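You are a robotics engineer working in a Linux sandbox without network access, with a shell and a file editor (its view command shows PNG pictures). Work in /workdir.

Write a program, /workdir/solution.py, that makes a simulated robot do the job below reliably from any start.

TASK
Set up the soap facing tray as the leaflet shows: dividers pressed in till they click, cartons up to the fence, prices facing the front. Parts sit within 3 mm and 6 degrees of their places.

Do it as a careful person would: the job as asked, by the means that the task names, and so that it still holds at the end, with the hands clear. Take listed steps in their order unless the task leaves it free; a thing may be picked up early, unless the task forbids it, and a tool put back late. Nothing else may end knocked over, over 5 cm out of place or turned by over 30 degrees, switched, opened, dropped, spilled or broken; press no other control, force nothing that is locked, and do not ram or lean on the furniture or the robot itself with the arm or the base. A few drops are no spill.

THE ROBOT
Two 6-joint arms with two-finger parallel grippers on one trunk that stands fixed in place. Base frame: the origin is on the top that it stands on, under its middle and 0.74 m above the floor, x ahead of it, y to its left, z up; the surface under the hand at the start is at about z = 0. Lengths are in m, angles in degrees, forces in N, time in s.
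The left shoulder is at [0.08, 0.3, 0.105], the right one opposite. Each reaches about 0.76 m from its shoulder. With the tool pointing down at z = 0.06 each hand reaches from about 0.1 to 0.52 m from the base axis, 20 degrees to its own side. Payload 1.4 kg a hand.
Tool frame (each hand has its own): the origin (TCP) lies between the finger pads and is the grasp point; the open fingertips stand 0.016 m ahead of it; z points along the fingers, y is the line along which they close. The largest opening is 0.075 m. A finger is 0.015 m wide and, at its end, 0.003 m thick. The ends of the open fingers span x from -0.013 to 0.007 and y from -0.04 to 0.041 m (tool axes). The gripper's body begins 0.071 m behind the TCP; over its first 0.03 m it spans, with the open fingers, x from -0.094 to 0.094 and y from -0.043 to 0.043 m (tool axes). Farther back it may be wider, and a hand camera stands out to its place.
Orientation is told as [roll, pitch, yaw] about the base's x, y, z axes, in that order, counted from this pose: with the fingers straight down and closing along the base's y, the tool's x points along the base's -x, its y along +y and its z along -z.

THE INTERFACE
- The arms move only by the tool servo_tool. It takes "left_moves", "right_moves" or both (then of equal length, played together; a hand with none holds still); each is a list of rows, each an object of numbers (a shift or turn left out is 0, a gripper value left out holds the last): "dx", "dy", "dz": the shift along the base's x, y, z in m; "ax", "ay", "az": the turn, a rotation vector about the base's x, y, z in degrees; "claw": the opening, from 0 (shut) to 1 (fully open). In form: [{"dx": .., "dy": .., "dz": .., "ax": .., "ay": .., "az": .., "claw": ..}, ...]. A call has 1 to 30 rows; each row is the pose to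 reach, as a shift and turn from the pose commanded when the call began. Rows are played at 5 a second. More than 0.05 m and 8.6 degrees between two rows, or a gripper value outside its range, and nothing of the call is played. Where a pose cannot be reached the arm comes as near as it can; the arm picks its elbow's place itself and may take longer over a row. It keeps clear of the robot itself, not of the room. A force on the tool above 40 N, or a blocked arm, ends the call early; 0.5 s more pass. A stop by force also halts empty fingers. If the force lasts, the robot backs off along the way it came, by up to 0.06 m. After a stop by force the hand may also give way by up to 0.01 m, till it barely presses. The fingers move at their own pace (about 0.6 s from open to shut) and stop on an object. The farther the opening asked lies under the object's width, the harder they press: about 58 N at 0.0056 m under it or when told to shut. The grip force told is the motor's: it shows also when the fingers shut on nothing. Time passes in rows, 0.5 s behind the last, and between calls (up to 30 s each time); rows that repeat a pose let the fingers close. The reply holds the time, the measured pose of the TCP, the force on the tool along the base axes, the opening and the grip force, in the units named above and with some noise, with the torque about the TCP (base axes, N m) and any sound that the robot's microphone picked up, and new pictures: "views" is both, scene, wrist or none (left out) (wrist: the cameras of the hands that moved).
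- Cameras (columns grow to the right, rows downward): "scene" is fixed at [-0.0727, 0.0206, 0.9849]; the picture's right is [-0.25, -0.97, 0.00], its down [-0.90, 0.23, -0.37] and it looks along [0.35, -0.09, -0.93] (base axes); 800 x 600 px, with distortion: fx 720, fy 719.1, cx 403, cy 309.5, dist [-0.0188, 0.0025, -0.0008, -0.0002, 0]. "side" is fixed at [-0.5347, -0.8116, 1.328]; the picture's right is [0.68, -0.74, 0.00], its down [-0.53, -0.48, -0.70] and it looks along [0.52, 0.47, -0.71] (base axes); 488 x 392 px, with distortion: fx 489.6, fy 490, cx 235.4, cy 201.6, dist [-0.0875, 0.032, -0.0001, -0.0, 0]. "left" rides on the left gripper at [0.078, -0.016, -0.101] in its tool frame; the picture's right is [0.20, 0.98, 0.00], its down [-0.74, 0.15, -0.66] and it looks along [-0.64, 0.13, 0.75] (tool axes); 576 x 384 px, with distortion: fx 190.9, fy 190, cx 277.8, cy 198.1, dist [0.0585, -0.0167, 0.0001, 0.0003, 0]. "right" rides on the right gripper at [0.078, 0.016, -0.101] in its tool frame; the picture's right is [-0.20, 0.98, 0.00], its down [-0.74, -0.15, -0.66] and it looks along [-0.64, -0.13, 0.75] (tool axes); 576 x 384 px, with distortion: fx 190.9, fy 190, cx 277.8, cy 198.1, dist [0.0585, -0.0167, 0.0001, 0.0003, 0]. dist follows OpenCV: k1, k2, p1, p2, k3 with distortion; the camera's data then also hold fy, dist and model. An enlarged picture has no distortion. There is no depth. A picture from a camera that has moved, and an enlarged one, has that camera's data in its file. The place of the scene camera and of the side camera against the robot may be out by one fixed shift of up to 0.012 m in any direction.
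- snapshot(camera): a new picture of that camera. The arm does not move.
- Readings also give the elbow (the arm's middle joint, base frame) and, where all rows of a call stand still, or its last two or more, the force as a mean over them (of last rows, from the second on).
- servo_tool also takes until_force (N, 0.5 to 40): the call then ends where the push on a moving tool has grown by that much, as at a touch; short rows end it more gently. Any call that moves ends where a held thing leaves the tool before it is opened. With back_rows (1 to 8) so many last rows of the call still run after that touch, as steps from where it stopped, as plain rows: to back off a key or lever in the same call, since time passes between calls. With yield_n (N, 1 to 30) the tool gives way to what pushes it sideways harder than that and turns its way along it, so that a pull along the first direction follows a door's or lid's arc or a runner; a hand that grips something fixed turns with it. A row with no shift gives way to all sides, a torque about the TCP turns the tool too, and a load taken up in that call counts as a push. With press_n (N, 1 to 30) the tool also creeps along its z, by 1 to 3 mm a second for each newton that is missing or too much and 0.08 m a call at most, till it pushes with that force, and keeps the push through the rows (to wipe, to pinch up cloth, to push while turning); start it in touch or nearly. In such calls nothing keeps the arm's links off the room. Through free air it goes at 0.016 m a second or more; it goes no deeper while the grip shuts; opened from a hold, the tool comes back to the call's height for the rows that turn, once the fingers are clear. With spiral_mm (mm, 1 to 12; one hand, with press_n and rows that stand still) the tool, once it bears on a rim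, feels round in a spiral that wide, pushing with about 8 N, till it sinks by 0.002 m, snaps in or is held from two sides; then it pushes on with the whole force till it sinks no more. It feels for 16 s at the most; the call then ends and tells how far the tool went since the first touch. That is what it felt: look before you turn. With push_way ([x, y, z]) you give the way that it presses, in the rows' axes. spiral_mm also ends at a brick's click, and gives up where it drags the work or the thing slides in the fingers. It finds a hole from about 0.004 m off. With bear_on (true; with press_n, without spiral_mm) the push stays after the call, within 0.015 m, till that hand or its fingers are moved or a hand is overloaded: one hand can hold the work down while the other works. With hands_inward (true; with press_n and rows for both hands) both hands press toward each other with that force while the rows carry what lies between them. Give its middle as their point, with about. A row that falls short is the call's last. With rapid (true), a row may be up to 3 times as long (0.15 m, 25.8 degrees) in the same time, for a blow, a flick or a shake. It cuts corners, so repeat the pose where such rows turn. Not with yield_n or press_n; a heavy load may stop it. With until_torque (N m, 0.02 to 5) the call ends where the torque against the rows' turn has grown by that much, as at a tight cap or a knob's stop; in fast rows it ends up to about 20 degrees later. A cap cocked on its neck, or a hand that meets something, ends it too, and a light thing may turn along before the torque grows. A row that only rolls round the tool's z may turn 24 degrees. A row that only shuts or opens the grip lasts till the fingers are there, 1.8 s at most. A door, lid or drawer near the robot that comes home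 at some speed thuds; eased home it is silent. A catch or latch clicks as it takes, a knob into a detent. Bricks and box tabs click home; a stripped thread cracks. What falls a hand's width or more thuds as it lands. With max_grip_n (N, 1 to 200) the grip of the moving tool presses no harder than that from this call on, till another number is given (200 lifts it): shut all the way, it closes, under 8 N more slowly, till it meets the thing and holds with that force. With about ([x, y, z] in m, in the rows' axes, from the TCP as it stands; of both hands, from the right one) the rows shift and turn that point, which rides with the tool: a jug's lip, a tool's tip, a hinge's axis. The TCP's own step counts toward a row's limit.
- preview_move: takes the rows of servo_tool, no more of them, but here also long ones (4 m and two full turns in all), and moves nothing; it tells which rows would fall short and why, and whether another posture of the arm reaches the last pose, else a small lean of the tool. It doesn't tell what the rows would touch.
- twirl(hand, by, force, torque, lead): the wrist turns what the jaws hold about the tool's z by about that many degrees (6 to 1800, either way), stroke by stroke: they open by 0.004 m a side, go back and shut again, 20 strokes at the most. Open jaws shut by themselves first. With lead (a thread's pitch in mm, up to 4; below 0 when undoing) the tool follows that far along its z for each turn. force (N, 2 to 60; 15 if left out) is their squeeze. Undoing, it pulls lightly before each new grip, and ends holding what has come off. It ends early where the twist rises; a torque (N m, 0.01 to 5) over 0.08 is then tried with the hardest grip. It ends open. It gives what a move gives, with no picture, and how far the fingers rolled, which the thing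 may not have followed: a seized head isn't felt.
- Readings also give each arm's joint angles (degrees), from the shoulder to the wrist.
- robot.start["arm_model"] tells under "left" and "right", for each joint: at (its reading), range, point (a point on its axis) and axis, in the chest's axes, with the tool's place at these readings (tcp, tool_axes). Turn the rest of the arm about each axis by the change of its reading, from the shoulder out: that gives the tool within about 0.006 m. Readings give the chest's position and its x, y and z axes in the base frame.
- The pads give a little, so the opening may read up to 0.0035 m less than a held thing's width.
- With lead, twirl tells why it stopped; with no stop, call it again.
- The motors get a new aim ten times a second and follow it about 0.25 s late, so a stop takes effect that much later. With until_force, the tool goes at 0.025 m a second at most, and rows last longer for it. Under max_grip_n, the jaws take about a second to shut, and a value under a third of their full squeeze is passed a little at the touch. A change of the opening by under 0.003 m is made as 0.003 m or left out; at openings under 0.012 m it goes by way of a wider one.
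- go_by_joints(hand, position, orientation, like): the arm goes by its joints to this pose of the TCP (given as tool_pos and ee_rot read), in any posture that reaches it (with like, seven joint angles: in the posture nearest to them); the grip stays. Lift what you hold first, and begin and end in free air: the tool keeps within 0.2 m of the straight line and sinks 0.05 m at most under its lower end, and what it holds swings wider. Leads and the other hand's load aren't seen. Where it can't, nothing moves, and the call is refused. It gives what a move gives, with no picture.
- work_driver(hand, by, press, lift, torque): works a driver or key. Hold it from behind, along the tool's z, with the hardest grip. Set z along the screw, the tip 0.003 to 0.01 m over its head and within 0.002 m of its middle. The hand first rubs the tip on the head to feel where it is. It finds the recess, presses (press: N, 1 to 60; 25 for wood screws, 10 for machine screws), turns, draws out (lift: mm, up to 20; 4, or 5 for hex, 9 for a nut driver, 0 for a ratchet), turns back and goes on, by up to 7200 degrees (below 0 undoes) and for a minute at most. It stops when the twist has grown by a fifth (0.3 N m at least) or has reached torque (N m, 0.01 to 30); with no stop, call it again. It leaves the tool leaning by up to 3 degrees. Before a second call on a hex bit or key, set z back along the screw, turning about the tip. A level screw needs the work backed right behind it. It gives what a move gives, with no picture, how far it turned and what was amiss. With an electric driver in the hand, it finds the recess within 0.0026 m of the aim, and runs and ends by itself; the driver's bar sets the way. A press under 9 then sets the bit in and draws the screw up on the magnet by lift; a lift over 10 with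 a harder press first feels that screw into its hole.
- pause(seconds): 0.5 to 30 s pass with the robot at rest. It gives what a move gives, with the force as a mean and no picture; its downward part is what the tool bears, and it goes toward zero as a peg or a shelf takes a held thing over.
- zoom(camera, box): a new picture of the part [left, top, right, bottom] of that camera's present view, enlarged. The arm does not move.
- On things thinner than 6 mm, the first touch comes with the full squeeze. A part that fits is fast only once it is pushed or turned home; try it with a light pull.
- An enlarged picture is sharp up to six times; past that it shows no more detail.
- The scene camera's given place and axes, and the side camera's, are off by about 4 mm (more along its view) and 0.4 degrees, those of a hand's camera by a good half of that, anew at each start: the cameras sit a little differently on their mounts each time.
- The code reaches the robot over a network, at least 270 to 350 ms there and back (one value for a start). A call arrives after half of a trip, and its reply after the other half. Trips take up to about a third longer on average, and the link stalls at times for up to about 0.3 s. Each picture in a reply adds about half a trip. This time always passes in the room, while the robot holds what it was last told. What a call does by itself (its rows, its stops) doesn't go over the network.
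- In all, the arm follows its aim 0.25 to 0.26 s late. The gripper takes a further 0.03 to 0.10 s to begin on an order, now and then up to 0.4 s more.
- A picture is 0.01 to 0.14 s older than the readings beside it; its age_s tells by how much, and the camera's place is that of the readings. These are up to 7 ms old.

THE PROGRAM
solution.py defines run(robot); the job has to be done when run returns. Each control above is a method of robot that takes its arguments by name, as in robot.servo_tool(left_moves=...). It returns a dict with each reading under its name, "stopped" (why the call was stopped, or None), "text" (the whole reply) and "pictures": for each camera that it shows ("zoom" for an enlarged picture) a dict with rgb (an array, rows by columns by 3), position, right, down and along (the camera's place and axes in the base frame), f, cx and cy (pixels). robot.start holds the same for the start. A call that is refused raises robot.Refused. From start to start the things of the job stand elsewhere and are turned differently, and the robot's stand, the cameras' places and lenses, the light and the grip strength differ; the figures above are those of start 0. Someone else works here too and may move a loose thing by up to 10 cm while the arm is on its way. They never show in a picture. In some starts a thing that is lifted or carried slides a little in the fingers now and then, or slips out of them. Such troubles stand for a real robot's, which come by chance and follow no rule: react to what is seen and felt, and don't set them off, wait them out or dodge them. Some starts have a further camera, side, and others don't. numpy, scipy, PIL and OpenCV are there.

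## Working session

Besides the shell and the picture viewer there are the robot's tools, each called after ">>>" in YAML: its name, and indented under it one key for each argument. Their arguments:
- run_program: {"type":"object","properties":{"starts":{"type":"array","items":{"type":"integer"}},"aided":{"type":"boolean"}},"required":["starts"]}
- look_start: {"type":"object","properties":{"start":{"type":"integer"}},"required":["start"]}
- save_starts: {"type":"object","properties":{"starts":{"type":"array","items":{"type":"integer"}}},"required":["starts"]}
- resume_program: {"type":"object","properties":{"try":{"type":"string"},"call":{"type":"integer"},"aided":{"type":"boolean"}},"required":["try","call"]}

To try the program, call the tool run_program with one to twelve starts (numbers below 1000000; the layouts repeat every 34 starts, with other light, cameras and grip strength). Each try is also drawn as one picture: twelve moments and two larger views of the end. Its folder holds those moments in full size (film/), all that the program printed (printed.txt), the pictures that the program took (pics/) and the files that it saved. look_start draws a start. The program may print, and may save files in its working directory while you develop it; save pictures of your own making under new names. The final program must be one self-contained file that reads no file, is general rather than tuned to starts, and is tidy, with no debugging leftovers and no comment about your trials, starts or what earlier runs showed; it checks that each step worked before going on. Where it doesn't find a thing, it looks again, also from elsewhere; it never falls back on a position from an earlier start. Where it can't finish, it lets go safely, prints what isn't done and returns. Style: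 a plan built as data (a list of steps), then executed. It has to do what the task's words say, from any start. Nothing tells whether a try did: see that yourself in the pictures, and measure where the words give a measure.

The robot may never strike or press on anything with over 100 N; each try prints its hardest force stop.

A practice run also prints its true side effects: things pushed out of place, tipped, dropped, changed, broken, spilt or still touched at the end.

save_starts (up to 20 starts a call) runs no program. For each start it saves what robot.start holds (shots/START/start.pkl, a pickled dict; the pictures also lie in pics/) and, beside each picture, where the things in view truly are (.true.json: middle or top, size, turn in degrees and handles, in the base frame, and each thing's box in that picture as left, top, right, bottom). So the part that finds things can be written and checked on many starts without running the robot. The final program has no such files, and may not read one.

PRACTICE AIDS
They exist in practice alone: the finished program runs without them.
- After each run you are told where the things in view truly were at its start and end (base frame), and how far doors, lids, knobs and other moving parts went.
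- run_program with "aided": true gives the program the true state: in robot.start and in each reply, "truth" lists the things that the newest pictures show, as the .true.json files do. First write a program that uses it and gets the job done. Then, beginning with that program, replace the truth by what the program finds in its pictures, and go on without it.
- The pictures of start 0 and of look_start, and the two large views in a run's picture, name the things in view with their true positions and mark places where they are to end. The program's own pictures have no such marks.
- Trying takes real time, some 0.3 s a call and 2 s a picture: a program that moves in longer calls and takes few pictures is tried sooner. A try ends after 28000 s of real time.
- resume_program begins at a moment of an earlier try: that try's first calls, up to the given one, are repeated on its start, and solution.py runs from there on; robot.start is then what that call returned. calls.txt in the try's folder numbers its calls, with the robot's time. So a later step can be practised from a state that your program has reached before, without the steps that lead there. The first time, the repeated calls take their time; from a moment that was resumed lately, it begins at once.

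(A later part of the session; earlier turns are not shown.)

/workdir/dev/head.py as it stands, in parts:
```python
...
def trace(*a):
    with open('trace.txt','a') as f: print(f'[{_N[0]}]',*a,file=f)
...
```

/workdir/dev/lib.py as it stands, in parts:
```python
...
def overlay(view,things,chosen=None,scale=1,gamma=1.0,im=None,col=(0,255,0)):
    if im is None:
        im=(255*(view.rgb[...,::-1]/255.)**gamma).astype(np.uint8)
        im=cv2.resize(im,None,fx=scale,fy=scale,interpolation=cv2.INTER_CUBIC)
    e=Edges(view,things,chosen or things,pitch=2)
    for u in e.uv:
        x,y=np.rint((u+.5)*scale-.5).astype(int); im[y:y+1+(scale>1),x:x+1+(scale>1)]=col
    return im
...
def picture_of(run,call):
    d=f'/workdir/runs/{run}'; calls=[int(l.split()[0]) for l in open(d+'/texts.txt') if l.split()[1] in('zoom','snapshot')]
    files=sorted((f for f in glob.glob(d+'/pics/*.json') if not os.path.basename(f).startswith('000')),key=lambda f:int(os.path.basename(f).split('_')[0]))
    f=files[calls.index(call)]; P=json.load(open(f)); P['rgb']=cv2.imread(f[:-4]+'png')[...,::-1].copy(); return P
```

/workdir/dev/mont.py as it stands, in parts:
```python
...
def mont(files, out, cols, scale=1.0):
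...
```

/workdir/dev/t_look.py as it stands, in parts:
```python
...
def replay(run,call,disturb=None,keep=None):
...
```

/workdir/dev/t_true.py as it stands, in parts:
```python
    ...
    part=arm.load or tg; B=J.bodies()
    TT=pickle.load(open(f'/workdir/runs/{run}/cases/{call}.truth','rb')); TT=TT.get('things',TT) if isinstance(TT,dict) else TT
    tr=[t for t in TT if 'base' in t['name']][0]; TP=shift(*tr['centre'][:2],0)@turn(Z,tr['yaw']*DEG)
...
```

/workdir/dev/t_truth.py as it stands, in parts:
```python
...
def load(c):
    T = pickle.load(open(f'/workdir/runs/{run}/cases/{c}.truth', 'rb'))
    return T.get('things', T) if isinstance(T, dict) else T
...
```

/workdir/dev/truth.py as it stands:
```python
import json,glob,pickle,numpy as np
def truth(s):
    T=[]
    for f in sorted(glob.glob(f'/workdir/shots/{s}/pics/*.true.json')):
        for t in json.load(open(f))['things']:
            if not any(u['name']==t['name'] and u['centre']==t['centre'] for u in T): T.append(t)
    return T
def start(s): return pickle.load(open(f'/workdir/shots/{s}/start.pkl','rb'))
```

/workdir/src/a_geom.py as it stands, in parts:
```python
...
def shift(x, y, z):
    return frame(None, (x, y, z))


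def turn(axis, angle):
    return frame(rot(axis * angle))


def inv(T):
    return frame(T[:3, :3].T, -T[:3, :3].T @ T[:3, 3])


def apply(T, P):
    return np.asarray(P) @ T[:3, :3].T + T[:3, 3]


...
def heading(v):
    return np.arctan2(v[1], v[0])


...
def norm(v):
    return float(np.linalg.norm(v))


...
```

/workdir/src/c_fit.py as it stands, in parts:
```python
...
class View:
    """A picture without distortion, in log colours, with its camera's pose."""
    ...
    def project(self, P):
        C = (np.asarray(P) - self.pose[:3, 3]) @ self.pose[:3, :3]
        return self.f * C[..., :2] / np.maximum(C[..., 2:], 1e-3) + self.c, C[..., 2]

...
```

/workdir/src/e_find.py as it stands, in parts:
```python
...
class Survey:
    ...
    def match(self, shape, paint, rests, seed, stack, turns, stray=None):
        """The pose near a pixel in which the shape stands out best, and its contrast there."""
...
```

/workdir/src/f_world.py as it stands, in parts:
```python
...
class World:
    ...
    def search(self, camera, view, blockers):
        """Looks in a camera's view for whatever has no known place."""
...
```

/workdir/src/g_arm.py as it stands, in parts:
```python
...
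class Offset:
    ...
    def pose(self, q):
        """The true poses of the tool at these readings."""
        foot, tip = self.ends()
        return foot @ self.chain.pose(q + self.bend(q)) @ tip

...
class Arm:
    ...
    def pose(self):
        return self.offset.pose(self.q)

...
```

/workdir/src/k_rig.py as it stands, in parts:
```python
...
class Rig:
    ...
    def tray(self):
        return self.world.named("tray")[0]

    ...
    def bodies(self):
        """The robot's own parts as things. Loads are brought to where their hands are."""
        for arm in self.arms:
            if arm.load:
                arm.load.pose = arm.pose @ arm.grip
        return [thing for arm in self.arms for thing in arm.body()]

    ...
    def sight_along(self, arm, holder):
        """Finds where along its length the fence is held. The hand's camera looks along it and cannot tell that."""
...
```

```bash
cd /workdir && sed -n 50,368p src/c_fit.py
```

```text
        flat = np.resize(flat, (len(flat) // 1024 + 1, 1024, 2))
        out = cv2.remap(self.soft, flat, None, cv2.INTER_LINEAR, borderMode=cv2.BORDER_REPLICATE)
        return out.reshape(-1, 3)[:uv.size // 2].reshape(uv.shape[:-1] + (3,))


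class Camera:
    """Takes pictures and enlarged parts of them. `locate` tells the camera's true pose, given a picture or none.

    `table` is the tone that the table has in them."""

    def __init__(self, call, name, picture, locate):
        self.call, self.name, self.locate, self.table = call, name, locate, np.zeros(3, np.float32)
        self.whole, self.bend, self.kept = View(picture), picture["dist"][:2] if "dist" in picture else (0, 0), []

    def view(self, picture):
        view = View(picture)
        view.pose = self.locate(view)
        return view

    def shot(self):
        self.kept = []
        return self.view(self.call("snapshot", camera=self.name)["pictures"][self.name])

    def close_up(self, points, most=3.5, anew=False):
        """An enlarged picture that shows the points, as far as the camera does. Earlier ones serve until the next shot."""
        whole = self.whole
        whole.pose = self.locate(None)
        uv, ahead = whole.project(points)
        r2 = np.minimum((((uv - whole.c) / whole.f) ** 2).sum(1, keepdims=True), 3)
        uv = np.clip(whole.c + (uv - whole.c) * (1 + self.bend[0] * r2 + self.bend[1] * r2 ** 2), 0, whole.size - 1)
        lo, hi = uv.min(0), uv.max(0)
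        size = np.rint(whole.size * np.clip(((hi - lo + 30) / whole.size).max(), 1 / most, 1))
        self.kept = [] if anew else self.kept
        for corner, span, view in self.kept:
            if span[0] < 1.3 * size[0] and (corner <= np.maximum(lo - 10, 0)).all() and (corner + span >= np.minimum(hi + 10, whole.size)).all():
                view.pose = whole.pose
                return view
        corner = np.clip(np.rint((lo + hi - size) / 2), 0, whole.size - size)
        reply = self.call("zoom", camera=self.name, box=[int(v) for v in (*corner, *(corner + size))])
        self.kept.append((corner, size, self.view(reply["pictures"]["zoom"])))
        return self.kept[-1][2]


def cast(view, things, uv):
    """For each pixel: the depth, the thing's number, the paint and the normal of what is seen there."""
    eye, d = view.pose[:3, 3], view.rays(uv)
    depth = np.where(d[:, 2] < -1e-6, -eye[2] / np.minimum(d[:, 2], -1e-6), 9.0)
    owner, paint = np.full(len(uv), -1), np.zeros(len(uv), int)
    normal = np.tile(Z, (len(uv), 1))
    order = np.argsort(uv[:, 0])
    us, vs = uv[order, 0], uv[order, 1]
    for k, thing in enumerate(things):
        R = thing.pose[:3, :3]
        local_eye = (eye - thing.pose[:3, 3]) @ R
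        spots, ahead = view.project(apply(thing.pose, thing.shape.corners))
        first = 0
        for s in thing.shape.solids:
            part = slice(first, first + len(s.corners))
            first = part.stop
            if ahead[part].max() < 0.005:
                continue
            lo, hi = spots[part].min(0), spots[part].max(0)
            a, b = np.searchsorted(us, (lo[0], hi[0]))
            idx = order[a:b][(vs[a:b] >= lo[1]) & (vs[a:b] <= hi[1])]
            if not len(idx):
                continue
            normals = s.planes[:, :3] @ R.T
            rate = d[idx] @ normals.T
            t = -(s.planes[:, :3] @ local_eye + s.planes[:, 3]) / np.where(np.abs(rate) < 1e-9, 1e-9, rate)
            enter = np.where(rate < 0, t, -9.0)
            near, far = enter.max(1), np.where(rate >= 0, t, 9.0).min(1)
            hit = (near < far) & (near > 0) & (near < depth[idx])
            idx = idx[hit]
            depth[idx], owner[idx], paint[idx] = near[hit], k, PAINT_NUMBER[s.paint]
            normal[idx] = normals[enter[hit].argmax(1)]
    return depth, owner, paint, normal


def expected_tone(paint, normal):
    level = np.clip(normal[:, 2:], 0, 1)
    return PAINT_TONE[paint, 0] * level + PAINT_TONE[paint, 1] * (1 - level)


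def agreement(change, way):
    """How far a change of tone goes a given way; much less if it also goes across."""
    return (change * way).sum(-1) ** 3 / np.maximum((change ** 2).sum(-1), 1e-6)


GRAZE = 0.13


class Edges:
    """The points on the things' edges that should show in a view, and the colour step across each.

    The lines on a face that is seen edge-on run together. Near a hand, a face may be in its shadow or in the sun:
    the step at a fold may go either way, and one between paints may be that of level faces, or only one of hue."""

    def __init__(self, view, things, chosen, pitch=4.0):
        P, W, who, line = [np.zeros((0, 3))], [np.zeros((0, 3))], [np.zeros(0, int)], [np.zeros(0, int)]
        for k, thing in enumerate(things):
            if thing in chosen:
                P.append(apply(thing.pose, thing.shape.points))
                W.append(thing.shape.ways @ thing.pose[:3, :3].T)
                who.append(np.full(len(P[-1]), k))
                line.append(thing.shape.lines + 10000 * k)
        P, W, who, line = np.vstack(P), np.vstack(W), np.concatenate(who), np.concatenate(line)
        uv, z = view.project(P)
        along = view.project(P + 1.5 * MM * W)[0] - uv
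        length = np.linalg.norm(along, axis=1)
        keep = view.inside(uv, 3) & (z > 0.02) & (np.arange(len(P)) * 0.618034 % 1 < length / pitch)
        P, uv, z, who, line, along = P[keep], uv[keep], z[keep], who[keep], line[keep], unit(along[keep])
        n = along[:, ::-1] * (1, -1)
        both = [v.reshape((2, len(P)) + v.shape[1:]) for v in cast(view, things, np.vstack([uv + 0.4 * n, uv - 0.4 * n]))]
        depth, owner, paint, normal = both
        near = np.abs(depth - z) < 4 * z / view.f
        step = expected_tone(paint[0], normal[0]) - expected_tone(paint[1], normal[1])
        same = paint[0] == paint[1]
        shaded = ~same & (normal[..., 2] < 0.7).any(0)
        step[shaded, 0] /= 1 + 2 * np.linalg.norm(step[shaded, 1:], axis=1)
        facing = (normal * unit(view.pose[:3, 3] - P)).sum(2) > GRAZE
        keep = ((owner == who) & near & facing).any(0) & (depth > z - 6 * z / view.f).all(0)
        keep &= (np.linalg.norm(step, axis=1) > 0.14) & (paint != PAINT_NUMBER["unknown"]).all(0)
        self.view, self.P, self.uv, self.z, self.n, self.who = view, P[keep], uv[keep], z[keep], n[keep], who[keep]
        self.size = np.linalg.norm(step[keep], axis=1)
        self.step = unit(step[keep]).astype(np.float32)
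        self.trust = np.where(same[keep], 0.5, 1.0)
        from_hand = np.min([np.linalg.norm(self.P - t.place, axis=1) for t in things if t.name == "hand"] + [np.ones(len(self.P))], 0)
        self.either = same[keep] & (from_hand < 0.06)
        level = (PAINT_TONE[paint[0], 0] - PAINT_TONE[paint[1], 0])[keep].astype(np.float32) * (from_hand < 0.2)[:, None]
        self.sunlit, self.hue = unit(level), unit(level[:, 1:]) * (np.linalg.norm(level[:, 1:], axis=1) > 0.15)[:, None]
        self.first = np.diff(line[keep], prepend=-1) > 0

    def pull(self):
        """How many pixels each point moves across its edge, per metre that it moves in space."""
        v = self.view
        g = np.c_[self.n * v.f, -(self.n * (self.uv - v.c)).sum(1)] / self.z[:, None]
        return g @ v.pose[:3, :3].T

    def profile(self, reach):
        """How well the picture shows the expected step at each whole pixel across the edge. Highlights are paler."""
        offsets = np.arange(-reach - 1, reach + 2)
        spots = self.uv[:, None] + offsets[:, None] * self.n[:, None]
        along = self.n[:, None, ::-1] * (1.2, -1.2)
        rgb = (self.view.colours(spots) + self.view.colours(spots + along) + self.view.colours(spots - along)) / 3
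        t = tone(rgb)
        change = t[:, 2:] - t[:, :-2]
        vivid = np.clip((252 - np.maximum(rgb[:, 2:], rgb[:, :-2]).max(2, keepdims=True)) / 35, 0.3, 1) ** np.float32((0, 1, 1))
        match = agreement(change, unit(self.step[:, None] * vivid))
        match = np.maximum(match, -match * self.either[:, None])
        if self.sunlit.any():
            match = np.max([match, 0.7 * agreement(change, unit(self.sunlit[:, None] * vivid)), 0.6 * agreement(change[..., 1:], self.hue[:, None])], 0)
        match *= self.view.inside(spots[:, 1:-1], 1)
        return match, np.linalg.norm(rgb[:, 2:] - rgb[:, :-2], axis=2)


class Freedom:
    """Lets things or views move together: the spreads (or covariance) of three shifts and three turns in a frame."""

    def __init__(self, members, where, spread):
        self.members, self.where = list(members), where
        spread = np.asarray(spread, float)
        self.spread = np.linalg.cholesky(spread + 1e-13 * np.eye(6)) if spread.ndim == 2 else np.diag(spread + 1e-7)
        self.value = np.zeros(6)

    @property
    def change(self):
        return self.spread @ self.value

    def motion(self):
        return self.where @ frame(rot(self.change[3:]), self.change[:3]) @ inv(self.where)

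    def columns(self, edges, things):
        sign = np.array([t in self.members for t in things], float)[edges.who] - (edges.view in self.members)
        g, R = edges.pull() * sign[:, None], self.where[:3, :3]
        return np.c_[g @ R, cross(edges.P - apply(self.where, self.change[:3]), g) @ R] @ self.spread


class Fit:
    """Moves the freedoms (inner ones first) until the chosen things' edges lie on those in the views.

    With hops, it searches that many times more, each time from near the best so far."""

    def __init__(self, views, things, chosen, freedoms, tries=0, pitch=4.0, reach=None, hops=0):
        self.views, self.things, self.chosen, self.freedoms = views, things, chosen, freedoms
        self.before = {member: member.pose for f in freedoms for member in f.members}
        self.rng = np.random.default_rng(0)
        self.found, self.count, self.score, self.cover = {}, {}, 0.0, np.eye(6 * len(freedoms))
        if not self.expect(pitch * 1.5):
            return
        reach = reach or int(np.clip(2.6 * np.percentile(np.linalg.norm(self.J, axis=1), 85) + 1, 4, 45))
        self.measure(reach)
        self.settle(self.search(tries, reach))
        best = self.score, self.value
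        for _ in range(hops):
            self.place(best[1] + self.rng.normal(size=len(best[1])))
            if self.expect(pitch * 1.5):
                self.measure(reach)
                self.settle(self.search(tries, reach))
                best = max(best, (self.score, self.value), key=lambda result: result[0])
            self.place(best[1])
        for last, r in enumerate((min(reach, 5), 3)):
            if not self.expect(pitch):
                return
            self.measure(r)
            self.settle(self.value, widths=(1.2, 0.8) if last else (2.0, 1.3, 1.0))
        self.judge()

    @property
    def value(self):
        return np.concatenate([f.value for f in self.freedoms])

    def expect(self, pitch):
        """Lists the edge points that should show; tells whether there are enough."""
        self.edges = [e for e in (Edges(v, self.things, self.chosen, pitch) for v in self.views) if len(e.P)]
        if sum(len(e.P) for e in self.edges) < 8:
            return False
        self.J = np.vstack([np.hstack([f.columns(e, self.things) for f in self.freedoms]) for e in self.edges])
        return True

    def measure(self, reach):
        """Finds the likeliest steps within so many pixels of each edge point."""
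        profiles = [e.profile(reach + 1) for e in self.edges]
        match, slope = (np.vstack(v) for v in zip(*profiles))
        self.trust = np.concatenate([e.trust for e in self.edges])
        self.who = np.concatenate([e.who for e in self.edges])
        self.firsts = np.flatnonzero(np.concatenate([e.first for e in self.edges]))
        self.firmness = np.concatenate([1 / (0.3 ** 2 + (0.15 * MM * e.view.f / e.z[e.first]) ** 2) for e in self.edges])
        size = np.concatenate([e.size for e in self.edges])
        mid = match[:, 1:-1]
        peak = (mid >= match[:, :-2]) & (mid > match[:, 2:])
        strength = mid / np.minimum(0.04 + 0.12 * size, 0.2)[:, None]
        self.weight = np.where(peak, strength ** 3 / (1 + strength ** 3), 0) * (0.5 + 0.5 * mid / (mid.max(1, keepdims=True) + 1e-6))
        slope = np.where((slope[:, 1:-1] > slope[:, :-2] * 0.7) & (slope[:, 1:-1] > slope[:, 2:] * 0.7), 1, 0)[..., None] * np.stack(
            [slope[:, :-2], slope[:, 1:-1], slope[:, 2:]], -1)
        bend = np.maximum(2 * slope[..., 1] - slope[..., 0] - slope[..., 2], 1e-6)
        self.spot = np.arange(-reach, reach + 1) + np.clip(0.5 * (slope[..., 2] - slope[..., 0]) / bend, -0.9, 0.9)
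        best = np.argsort(-self.weight, axis=1)[:, :max(3, reach // 3)]
        self.peaks = np.take_along_axis(self.spot, best, 1), np.take_along_axis(self.weight, best, 1)

    def improve(self, value, start, width):
        """One step towards the edges that lie within about `width` pixels; gives the new value and its score.

        The points of one edge share an error, so a long edge counts for little more than a short one."""
        spot, weight = self.peaks
        off = spot - (self.J @ (value - start))[:, None]
        near = weight * np.exp(-0.5 * (off / width) ** 2)
        total = near.sum(1)
        gain = self.trust * total / (total + 0.15) / (1.2 * width) ** 2
        rows = np.c_[self.J, (near * off).sum(1) / (total + 1e-9)]
        sums = np.add.reduceat(rows * gain[:, None], self.firsts)
        normal = rows.T @ (rows * gain[:, None]) - sums.T @ (sums / (self.firmness + np.add.reduceat(gain, self.firsts))[:, None])
        self.cover = normal[:-1, :-1] + np.eye(len(value))
        step = np.linalg.solve(self.cover, normal[:-1, -1] - value)
        self.near = near.max(1)
        return value + step, float(self.trust @ self.near) - 1.0 * float(value @ value)

    def search(self, tries, reach):
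        """Starts from several places within the spreads, and keeps the one that ends best."""
        start = self.value
        seeds = [start]
        if tries:
            draws = self.rng.normal(size=(60 * tries, len(start))) 
            rows = self.rng.permutation(len(self.J))[:300]
            blur = max(1.5, reach / 7)
            spot, weight = (v[rows] for v in self.peaks)
            grid = np.arange(-reach, reach + 1)
            table = (weight[..., None] * np.exp(-0.5 * ((spot[..., None] - grid) / blur) ** 2)).max(1)
            table = np.pad(table * self.trust[rows, None], ((0, 0), (1, 1)))
            cells = np.clip(np.rint(draws @ self.J[rows].T).astype(int) + reach + 1, 0, 2 * reach + 2)
            seeds += list(start + draws[np.argsort(-table[np.arange(len(rows)), cells].sum(1))[:tries]])
        results = []
        for k, value in enumerate(seeds):
            width = reach / 2.5 if k == 0 else max(2.5, reach / 5)
            while width > 1.3:
                value, score = self.improve(value, start, width)
                width *= 0.8
            for _ in range(2):
                value, score = self.improve(value, start, 1.3)
            results.append((score, k, value))
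        if tries:
            value = start
            for width in (2.0, 1.6, 1.3, 1.3):
                value, score = self.improve(value, start, width)
            results.append((score, -1, value))
        return max(results, key=lambda r: r[0])[2]

    def settle(self, value, widths=(1.3,)):
        start = self.value
        for width in widths:
            for _ in range(2):
                value, self.score = self.improve(value, start, width)
        self.place(value)

    def place(self, value):
        self.undo()
        for k, f in enumerate(self.freedoms):
            f.value = value[6 * k:6 * k + 6]
            for member in f.members:
                member.pose = f.motion() @ member.pose

    def undo(self):
        for member, pose in self.before.items():
            member.pose = pose

    def judge(self):
        for k in set(self.who):
            mine = self.who == k
            self.count[self.things[k]] = int(mine.sum())
            self.found[self.things[k]] = float(np.average(self.near[mine] > 0.2, weights=self.trust[mine]))

    def share(self, *things):
        """The share of the things' expected edge points that were found."""
        count = sum(self.count.get(t, 0) for t in things)
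        return sum(self.found[t] * self.count[t] for t in things if t in self.count) / count if count >= 12 else 0.0

    def doubt(self, freedom):
        """The covariance that is left of a freedom's shifts and turns."""
        k = 6 * self.freedoms.index(freedom)
        return freedom.spread @ np.linalg.inv(self.cover)[k:k + 6, k:k + 6] @ freedom.spread.T
```

```bash
cd /workdir && export OMP_NUM_THREADS=1; cat > dev/t_along0.py <<'EOF'
import glob,re,os
for d in sorted(glob.glob('/workdir/runs/02[4-8]*')+glob.glob('/workdir/runs/030*')):
    f=False; out=[]; n=0
    for l in open(d+'/trace.txt'):
        if '=====' in l:
            f='fence' in l; n+=f
            if f: out.append('|')
        if not f or n>3: continue
        m=re.search(r'look (.) OK.*fen:\S+ hand.*grip.*est-true \[ *(\S+)',l)
        if m: out.append(f'{m[1]}{float(m[2]):+.1f}')
        m=re.search(r'\[(\d+)\] along (\S+) (\S+) \[ *(\S+) .*?\] (\S+)',l)
        if m: out.append(f'(@{m[1]} {float(m[4]):+.1f} s{m[5]})')
        if 'dropped' in l: out.append('D')
        if ' down ' in l: out.append('down'+l.split('[')[2].split()[2])
    print(os.path.basename(d),' '.join(out)[:330])
EOF
python dev/t_along0.py
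```

```text
024_start13 | l+0.2 l+0.1 (@406 +0.4 s0.25) l+1.2 (@409 -0.1 s0.25) D down-0.7
024_start21 | r+1.3 r+1.8 (@340 +0.2 s0.4) r+1.8 (@346 -0.2 s0.39) D down0.8
025_start13 | l+0.7 l+0.3 (@329 +0.7 s0.25) D down4.3 | l+0.5 l-0.4 (@347 +1.4 s0.25) l+0.7 (@351 +0.8 s0.26) D down0.9
025_start24 | l-1.6 l-1.3 (@306 +0.5 s0.29) l-0.5 (@312 -0.4 s0.28) D down3.5
026_start30 | l-0.4 l-0.1 (@288 +0.2 s0.28) l+0.2 (@292 +0.0 s0.28) D down-0.3
026_start6 | l-1.1 l-0.8 (@273 +0.1 s0.25) l-1.1 (@277 +0.4 s0.27) D down-0.4
027_start41 | r-0.2 r+0.3 (@405 +0.3 s0.26) r-0.6 (@410 -0.1 s0.26) D down-0.6
027_start45 | l+0.2 l+0.9 (@276 -1.8 s0.78) l-1.2 (@280 +0.0 s0.77) D down-0.4
027_start53 | l-1.2 l-0.3 (@481 +1.1 s0.32) l+0.6 (@484 -0.3 s0.31) D down0.9
027_start61 | l+0.7 l-0.4 (@353 +0.5 s0.44) l+1.5 (@358 -1.5 s0.4) D down0.
028_start44 | l+1.4 l+0.4 (@365 +0.8 s0.33) l+1.1 (@371 +1.1 s0.33) D down2.7
028_start46 | l+2.5 l+2.6 (@331 -2.8 s0.42) l-0.2 (@334 +0.1 s0.43) D down1.3
028_start48 | l+2.3 l+1.3 (@439 -1.6 s0.36) l+0.9 (@445 -0.6 s0.35) D down-0.6
028_start49 | r+1.7 r+1.2 (@320 -0.2 s0.3) r+1.0 (@325 -0.1 s0.3) D down-0.1
028_start50 | | | | | | | | | |
028_start51 | r-0.7 r-2.9 (@433 +1.9 s0.61) r+0.8 (@437 -0.4 s0.62) D down1.7
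028_start52 | l+0.4 l+0.5 (@311 -0.2 s0.22) D down-0.9
028_start54 | r+1.3 r+1.7 (@396 -1.6 s0.28) D down-1.2
030_start35 | l+0.1 l-0.3 (@356 +1.2 s0.35) l+0.5 (@362 +0.4 s0.34) D down0.2
030_start46 | r+4.8 r+5.2 (@306 -1.1 s0.79) r+3.7 (@309 -4.2 s0.28) D down1.
030_start50 | l-2.3 l-1.6 (@379 +0.6 s0.82) l-1.3 (@385 +1.1 s0.82) D down0.7
030_start56 | l+0.9 l+1.4 (@353 +0.1 s0.39) l+1.7 (@359 -1.4 s0.37) D down1.1
030_start57 | l+0.2 l+0.0 (@455 -0.5 s0.37) D down2.9
030_start59 | r-0.1 r-0.1 (@295 +1.3 s0.83) r+0.8 (@301 -0.3 s0.83) D down-0.8
030_start60 | l-3.6 l-2.7 (@336 +1.6 s0.36) l-0.8 (@342 +0.3 s0.36) D down1.4
030_start62 | l-1.1 l-1.7 (@294 +1.8 s0.42) l+0.3 (@297 +0.1 s0.36) D down0.2
030_start63 | | r-2.3 r-1.7 (@331 +0.5 s0.5) r-1.6 (@335 +0.3 s0.46) D down1.5
030_start65 | r+1.4 r+1.4 (@300 +0.4 s0.3) r+1.3 (@306 +0.0 s0.31) D down3.
030_start66 | l+1.6 l+1.5 (@302 +0.6 s0.68) D down-0.5
030_start67 | l+1.6 l+1.8 (@282 +2.2 s0.79) l+3.8 (@285 -0.2 s0.87) D down5.4 | | | | | | | | | | | | | | | |
```

```bash
cd /workdir && export OMP_NUM_THREADS=1; cat dev/t_look.py; cat dev/mont.py; cat > dev/t_along1.py <<'EOF'
from lib import *
ims=[]
for a in sys.argv[1:]:
    run,call=a.split(); P=picture_of(run,int(call)); ims.append(P['rgb'][...,::-1])
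cv2.imwrite('/tmp/a.png',np.vstack([np.hstack(ims[k:k+2]) for k in range(0,len(ims),2)]))
EOF
cd dev; python t_along1.py '030_start67 282' '030_start46 306' '030_start50 379' '030_start59 295'
```

```text
"""replays looks: t_look.py 'run call call ...' -> v/a.png with found (green) and missed (red) edge points"""
from fake import *
import lib
def replay(run,call,disturb=None,keep=None):
    J=offline(run,call,'cases',robot=Replay); arm=J.arms[J.S['arm']]
    arm.offset.expect(arm.q); V=View(picture_of(run,call)); V.pose=arm.locate(V); arm.camera.close_up=lambda *a,**k: V
    target=None if J.S['target'] is None else J.world.things[J.S['target']]
    if disturb: disturb(J,arm,target); V.pose=arm.locate(V)
    got={}
    def loglook(rig,arm,view,things,fit,seen): got.update(view=view,things=things,fit=fit,seen=seen)
    lib.loglook=loglook; Rig.look.__globals__['loglook']=loglook
    J.look(arm,target,J.S['doubt'],J.S['zoom']); return J,arm,target,got
if __name__=='__main__':
    run,*calls=sys.argv[1].split(); ims=[]
    for c in calls:
        J,arm,target,g=replay(run,int(c)); fit=g['fit']; e=fit.edges[0]; im=cv2.resize(g['view'].rgb[...,::-1],None,fx=1.3,fy=1.3)
        for u,n in zip(e.uv,fit.near): cv2.circle(im,tuple(np.rint(u*1.3).astype(int).tolist()),1,(0,255,0) if n>.2 else (0,0,255),-1)
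        ims.append(im); print(c,g['seen'],' '.join(f'{t.kind[:3]}:{fit.share(t):.2f}' for t in fit.chosen))
    mont(ims,'/workdir/v/a.png',2)
import sys, cv2, numpy as np
def mont(files, out, cols, scale=1.0):
    ims=[cv2.imread(f) if isinstance(f,str) else f for f in files]
    ims=[cv2.resize(i,None,fx=scale,fy=scale,interpolation=cv2.INTER_AREA if scale<1 else cv2.INTER_CUBIC) for i in ims]
    h=max(i.shape[0] for i in ims); w=max(i.shape[1] for i in ims)
    rows=(len(ims)+cols-1)//cols
    M=np.zeros((rows*h,cols*w,3),np.uint8)
    for k,i in enumerate(ims):
        r,c=divmod(k,cols); M[r*h:r*h+i.shape[0],c*w:c*w+i.shape[1]]=i
    cv2.imwrite(out,M)
if __name__=='__main__':
    mont(sys.argv[4:],sys.argv[1],int(sys.argv[2]),float(sys.argv[3]))
```

View /tmp/a.png

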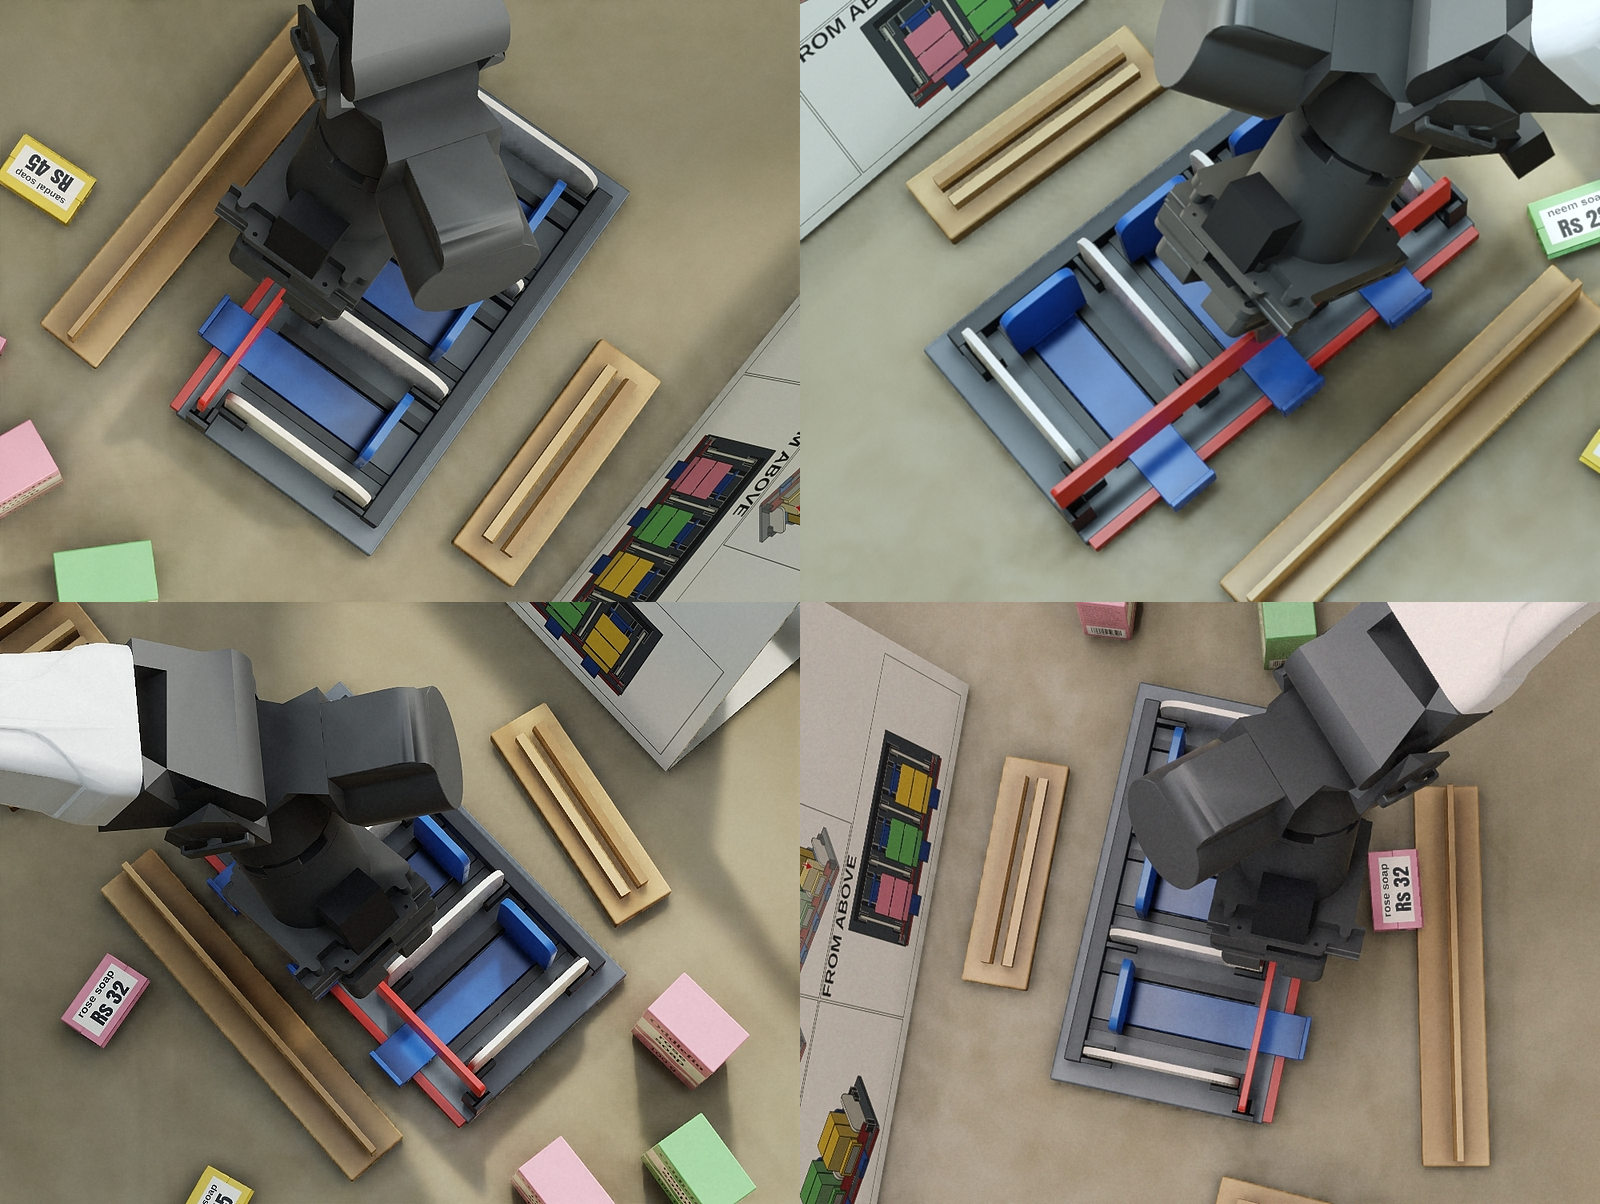

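```bash
cd /workdir && export OMP_NUM_THREADS=1; sed -n 90,163p src/a_geom.py; cat dev/fake.py | head -40; cat > dev/t_along.py <<'EOF'
"""replays sight_along: 'run call' ..."""
from t_look import *
import re
def along_case(run,call):
    J,arm,target,g=replay(run,call-1)
    V=View(picture_of(run,call)); V.pose=J.eye.pose; J.scene.close_up=lambda *a,**k: V
    return J,arm,target,V
def true_x(run,call,J):
    T=pickle.load(open(f'/workdir/runs/{run}/cases/{call}.truth','rb')); T=T.get('things',T) if isinstance(T,dict) else T
    tr=[t for t in T if 'base' in t['name']][0]; f=[t for t in T if 'fence' in t['name']][0]
    P=shift(*tr['centre'][:2],0)@turn(Z,heading(J.tray.pose[:3,0]))
    return apply(inv(P),f['centre'])
if __name__=='__main__':
    ims=[]
    for a in sys.argv[1:]:
        run,call=a.split(); call=int(call); J,arm,holder,V=along_case(run,call)
        things=J.world.things+J.bodies(); fence=arm.load
        x0=apply(inv(J.tray.pose),fence.place); tx=true_x(run,call,J)
        im=overlay(V,things,[fence,holder],scale=5)
        J.sight_along(arm,holder); things=J.world.things+J.bodies()
        x1=apply(inv(J.tray.pose),fence.place); print(a,(x0-tx)*1000,(x1-tx)*1000)
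        im=overlay(V,things,[fence],scale=5,im=im,col=(255,255,0))
        e=V.project(apply(fence.pose,np.array([[-.1195,0,.012],[.1195,0,.012]])))[0]
        u=max(e,key=lambda u:norm(u-V.project(arm.pose[None,:3,3]+[0,0,.1])[0][0]))
        x,y=np.rint(u*5).astype(int); ims.append(im[max(0,y-200):y+200,x-200:x+200])
    mont(ims,'/tmp/a.png',4)
EOF
cd dev; python t_along.py '030_start67 282' '030_start46 306' '030_start50 379' '030_start59 295' '030_start67 285' '030_start66 302' '027_start45 276' '030_start63 335'
```

```text
# ---------------------------------------------------------------- shapes

class Solid:
    """A convex piece of a thing, from its corners in mm."""

    def __init__(self, corners, paint, sharp=True):
        corners = np.asarray(corners, float) * MM
        hull = ConvexHull(corners)
        planes = []
        for e in hull.equations:
            if not any(np.abs(e - p).max() < 1e-6 for p in planes):
                planes.append(e)
        self.planes = np.array(planes)
        self.corners = corners[hull.vertices]
        self.paint = paint
        self.sharp = sharp
        on = np.abs(self.corners @ self.planes[:, :3].T + self.planes[:, 3]) < 1e-7
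        self.edges = [(i, j) for i in range(len(on)) for j in range(i) if (on[i] & on[j]).sum() >= 2]


def box(x0, x1, y0, y1, z0, z1, paint, sharp=True):
    return Solid([(x, y, z) for x in (x0, x1) for y in (y0, y1) for z in (z0, z1)], paint, sharp)


def prism(profile, axis, lo, hi, paint):
    return Solid([np.insert(np.array(p, float), axis, t) for p in profile for t in (lo, hi)], paint)


class Shape:
    """A thing as a union of convex pieces, with points strung along their edges."""

    def __init__(self, solids, spacing=1.5 * MM):
        self.solids = solids
        self.corners = np.vstack([s.corners for s in solids])
        self.lo, self.hi = self.corners.min(0), self.corners.max(0)
        self.middle = np.mean([s.corners.mean(0) for s in solids if s.paint != "unknown"] or [self.lo], 0)
        points, ways = [], []
        for s in solids:
            for i, j in s.edges:
                a, b = s.corners[i], s.corners[j]
                n = int(norm(b - a) / spacing)
                if s.sharp and n:
                    points.append(a + (np.arange(n)[:, None] + 0.5) / n * (b - a))
                    ways.append(np.tile(unit(b - a), (n, 1)))
        self.points = np.vstack(points) if points else np.zeros((0, 3))
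        self.ways = np.vstack(ways) if points else np.zeros((0, 3))
        self.lines = np.repeat(np.arange(len(points)), [len(p) for p in points])


class Thing:
    """A shape somewhere, with the doubt about its place.

    It is `astray` if it may lie any way up, or lean; `lead` tells how clearly it has shown which way round it is."""

    def __init__(self, name, pose, shape=None):
        self.name, self.pose, self.shape, self.doubt = name, pose, shape or SHAPES[name], 1.6 * MM
        self.astray, self.lead = False, 0.02

    @property
    def place(self):
        return self.pose[:3, 3]

    @property
    def kind(self):
        return self.name.split()[-1]

    @property
    def corners(self):
        return apply(self.pose, self.shape.corners)


def corners_of(things):
    return np.vstack([t.corners for t in things])
"""Offline stand-in for the scene camera, from the saved tiles."""
from lib import *
def dec(p): return {**p,'rgb':cv2.imdecode(p['rgb'],1)}
class FakeCam:
    def __init__(s,n):
        D=s.D=pickle.load(open(f'/workdir/parked/{n}.pkl','rb')); s.scene=dec(D['scene']); s.zooms=0
        s.start={**D['start'],'pictures':{c:dec(p) for c,p in D['start']['pictures'].items()}}
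        v=View(s.scene); s.k=k=3.2; s.big=cv2.resize(v.rgb,None,fx=k,fy=k,interpolation=cv2.INTER_CUBIC); s.f=v.f*k; s.c=(v.c+.5)*k-.5
        for p in D['tiles']:
            t=View(dec(p)); r=s.f/t.f; M=np.array([[r,0,s.c[0]-r*t.c[0]],[0,r,s.c[1]-r*t.c[1]]])
            w=cv2.warpAffine(t.rgb,M,s.big.shape[1::-1],flags=cv2.INTER_CUBIC); m=np.zeros(t.rgb.shape[:2],np.uint8); m[20:-20,20:-20]=1
            m=cv2.warpAffine(m,M,s.big.shape[1::-1],flags=cv2.INTER_NEAREST)>0; s.big[m]=w[m]
    def snapshot(s,camera): return {'pictures':{'scene':s.scene},'stopped':None}
    def zoom(s,camera,box):
        s.zooms+=1; l,t,r,b=box; z=800/(r-l); p={k:v for k,v in s.scene.items() if k not in('dist','fy')}
        p['f']=s.scene['f']*z; p['cx']=(s.scene['cx']+.5-l)*z-.5; p['cy']=(s.scene['cy']+.5-t)*z-.5; q=p['f']/s.f
        p['rgb']=cv2.warpAffine(s.big,np.array([[q,0,p['cx']-q*s.c[0]],[0,q,p['cy']-q*s.c[1]]]),(800,int((b-t)*z)),flags=cv2.INTER_CUBIC)
        return {'pictures':{'zoom':p},'stopped':None}
class Replay(FakeCam):
    """the scene snapshot of a run at a call, with the zooms that followed it"""
    class Refused(Exception): pass
    def __init__(s,run,call):
        L={int(l.split()[0]):l for l in open(f'/workdir/runs/{run}/texts.txt')}
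        call=min(k for k in L if k>=call and 'snapshot' in L[k][:20]); s.scene=picture_of(run,call); s.zooms=0
        v=View(s.scene); s.k=k=3.5; s.big=cv2.resize(v.rgb,None,fx=k,fy=k,interpolation=cv2.INTER_CUBIC); s.f=v.f*k; s.c=(v.c+.5)*k-.5
        while ' zoom ' in L.get(call+1,'') and 'scene' in L[call+1][:60]:
            call+=1; t=View(picture_of(run,call)); r=s.f/t.f; M=np.array([[r,0,s.c[0]-r*t.c[0]],[0,r,s.c[1]-r*t.c[1]]])
            w=cv2.warpAffine(t.rgb,M,s.big.shape[1::-1],flags=cv2.INTER_CUBIC); m=np.zeros(t.rgb.shape[:2],np.uint8); m[10:-10,10:-10]=1
            m=cv2.warpAffine(m,M,s.big.shape[1::-1],flags=cv2.INTER_NEAREST)>0; s.big[m]=w[m]
    def snapshot(s,camera): return {**FakeCam.snapshot(s,camera),'text':''}
    def zoom(s,camera,box): return {**FakeCam.zoom(s,camera,box),'text':''}
030_start67 282 [1.83 0.39 0.65] [3.92 0.38 0.67]
030_start46 306 [ 5.15 -0.35  0.17] [ 5.37 -0.35  0.17]
030_start50 379 [-1.63  0.08  1.6 ] [-0.75  0.09  1.59]
030_start59 295 [-0.07  0.26 -1.12] [ 1.43  0.26 -1.12]
030_start67 285 [3.78 0.19 0.27] [3.67 0.19 0.27]
030_start66 302 [ 1.5   0.08 -0.49] [ 1.64  0.08 -0.49]
027_start45 276 [0.86 0.87 0.14] [-0.57  0.88  0.12]
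030_start63 335 [-1.6   0.78  0.25] [-0.81  0.79  0.24]
```

View /tmp/a.png

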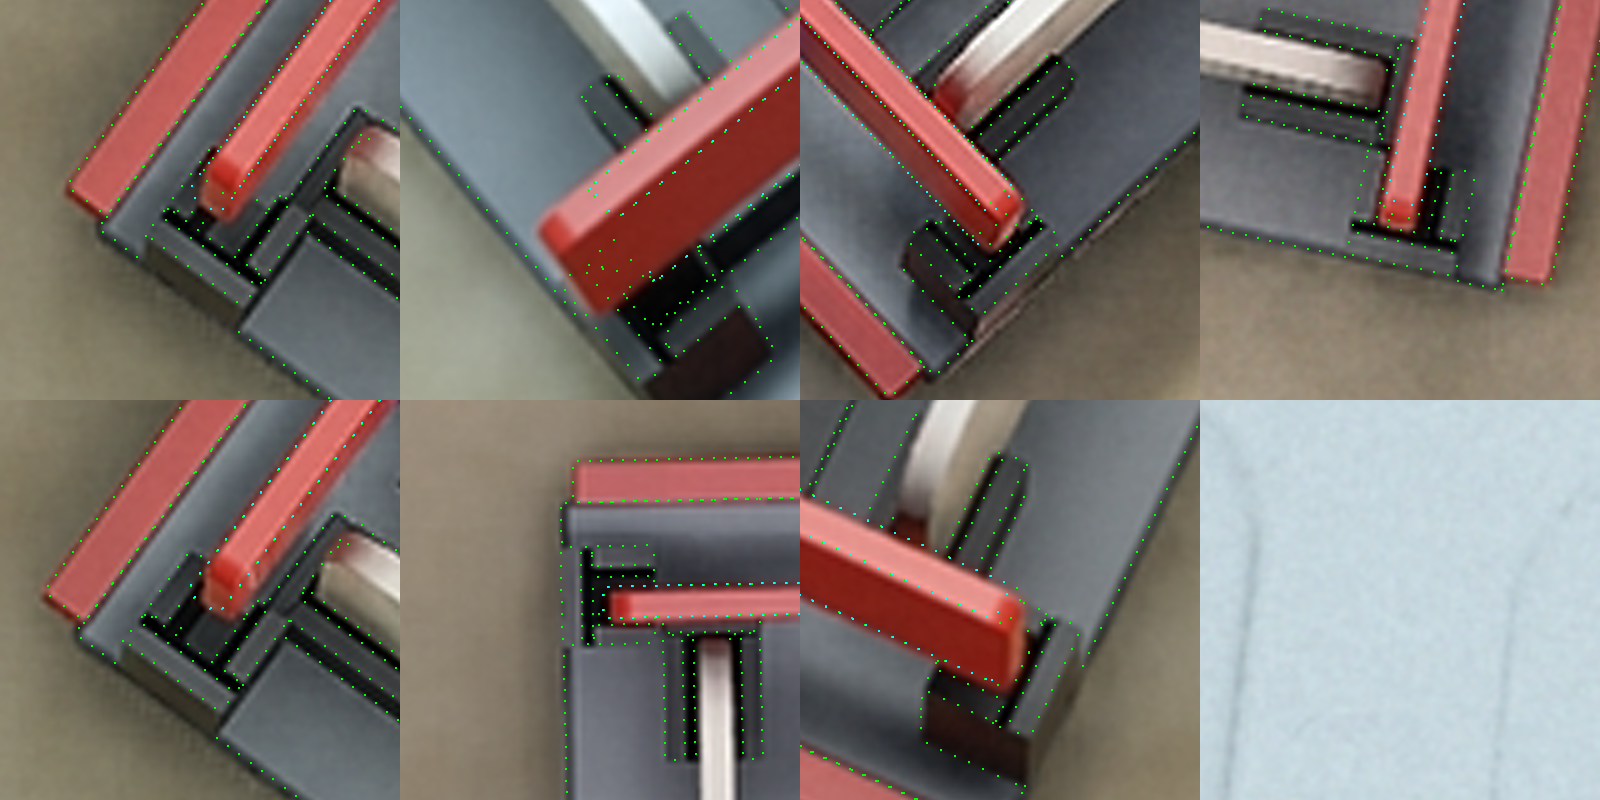

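```bash
cd /workdir && export OMP_NUM_THREADS=1; sed -n 1,50p src/c_fit.py; grep -n "def flat_freedom" -A8 src/*.py; cat > dev/t_along2.py <<'EOF'
"""collects sight_along cases into /tmp/along.pkl"""
from t_along import *
from multiprocessing import Pool
def one(a):
    run,call=a
    try:
        J,arm,holder,V=along_case(run,call)
        if holder is not J.tray: return None
        things=J.world.things+J.bodies()
        return dict(run=run,call=call,things=things,fence=arm.load,tray=J.tray,picture=picture_of(run,call),pose=V.pose,true=true_x(run,call,J))
    except Exception as e: print(a,repr(e))
if __name__=='__main__':
    C=[]
    for d in sorted(glob.glob('/workdir/runs/02[1-8]*')+glob.glob('/workdir/runs/030*')):
        c=[int(m[1]) for l in open(d+'/trace.txt') if (m:=re.match(r'\[(\d+)\] along',l))]
        if '028_start50' in d or '028_start46' in d: c=c[:1]
        C+=[(os.path.basename(d),k) for k in c[:2]+c[2:40:6]]
    R=[r for r in Pool(8).map(one,C) if r]; pickle.dump(R,open('/tmp/along.pkl','wb')); print(len(C),len(R))
EOF
cd dev; time python t_along2.py; nproc
```

```text
# ---------------------------------------------------------------- pictures

class View:
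    """A picture without distortion, in log colours, with its camera's pose."""

    def __init__(self, picture):
        rgb = picture["rgb"]
        self.f, self.c = float(picture["f"]), np.array([picture["cx"], picture["cy"]], float)
        if "dist" in picture:
            lens = np.array([[self.f, 0, self.c[0]], [0, picture["fy"], self.c[1]], [0, 0, 1]])
            plain = np.array([[self.f, 0, self.c[0]], [0, self.f, self.c[1]], [0, 0, 1]])
            maps = cv2.initUndistortRectifyMap(lens, np.array(picture["dist"], float), None, plain,
                                               rgb.shape[1::-1], cv2.CV_32FC1)
            rgb = cv2.remap(rgb, *maps, cv2.INTER_CUBIC, borderMode=cv2.BORDER_REPLICATE)
        self.rgb = rgb
        self.size = np.array(rgb.shape[1::-1])
        self.soft = cv2.GaussianBlur(rgb.astype(np.float32), (0, 0), 0.7)
        axes = np.array([picture["right"], picture["down"], picture["along"]], float).T
        u, _, vt = np.linalg.svd(axes)
        self.given = frame(u @ vt, picture["position"])
        self.pose = self.given

    def from_above(self):
        """What the camera would show of this view if it looked straight down."""
        above = View({"rgb": np.zeros((720, 720, 3), np.uint8), "f": 170, "cx": 360, "cy": 360,
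                      "right": -Y, "down": -X, "along": -Z, "position": self.pose[:3, 3]})
        uv, ahead = self.project(self.pose[:3, 3] + above.rays(np.indices((720, 720))[::-1].transpose(1, 2, 0)))
        above.soft = np.maximum(self.colours(uv), 1) * (self.inside(uv) & (ahead > 0))[..., None]
        above.rgb = above.soft.astype(np.uint8)
        return above

    def project(self, P):
        C = (np.asarray(P) - self.pose[:3, 3]) @ self.pose[:3, :3]
        return self.f * C[..., :2] / np.maximum(C[..., 2:], 1e-3) + self.c, C[..., 2]

    def rays(self, uv):
        xy = (uv - self.c) / self.f
        return np.concatenate([xy, np.ones_like(xy[..., :1])], -1) @ self.pose[:3, :3].T

    def at_height(self, uv, z):
        d = self.rays(np.asarray(uv, float))
        return self.pose[:3, 3] + d * (z - self.pose[2, 3]) / d[..., 2:]

    def inside(self, uv, margin=2):
        return ((uv > margin) & (uv < self.size - 1 - margin)).all(-1)

    def colours(self, uv):
        flat = uv.reshape(-1, 2).astype(np.float32)
        flat = np.resize(flat, (len(flat) // 1024 + 1, 1024, 2))
src/f_world.py:9:def flat_freedom(things, shift_by, turn_by, lift=0.0, tilt=0.0):
src/f_world.py-10-    return Freedom(things, frame(None, things[0].place), (shift_by, shift_by, lift, tilt, tilt, turn_by))
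src/f_world.py-11-
src/f_world.py-12-
src/f_world.py-13-def joined(*parts):
src/f_world.py-14-    return Shape([Solid(apply(pose, s.corners) / MM, s.paint) for name, pose in parts for s in SHAPES[name].solids])
src/f_world.py-15-
src/f_world.py-16-
src/f_world.py-17-UPRIGHT, ON_BACK, ON_FACE = np.eye(4), turn(X, -np.pi / 2), turn(X, np.pi / 2)
65 63
1
real	0m27.192s
user	0m27.414s
sys	0m2.683s
```

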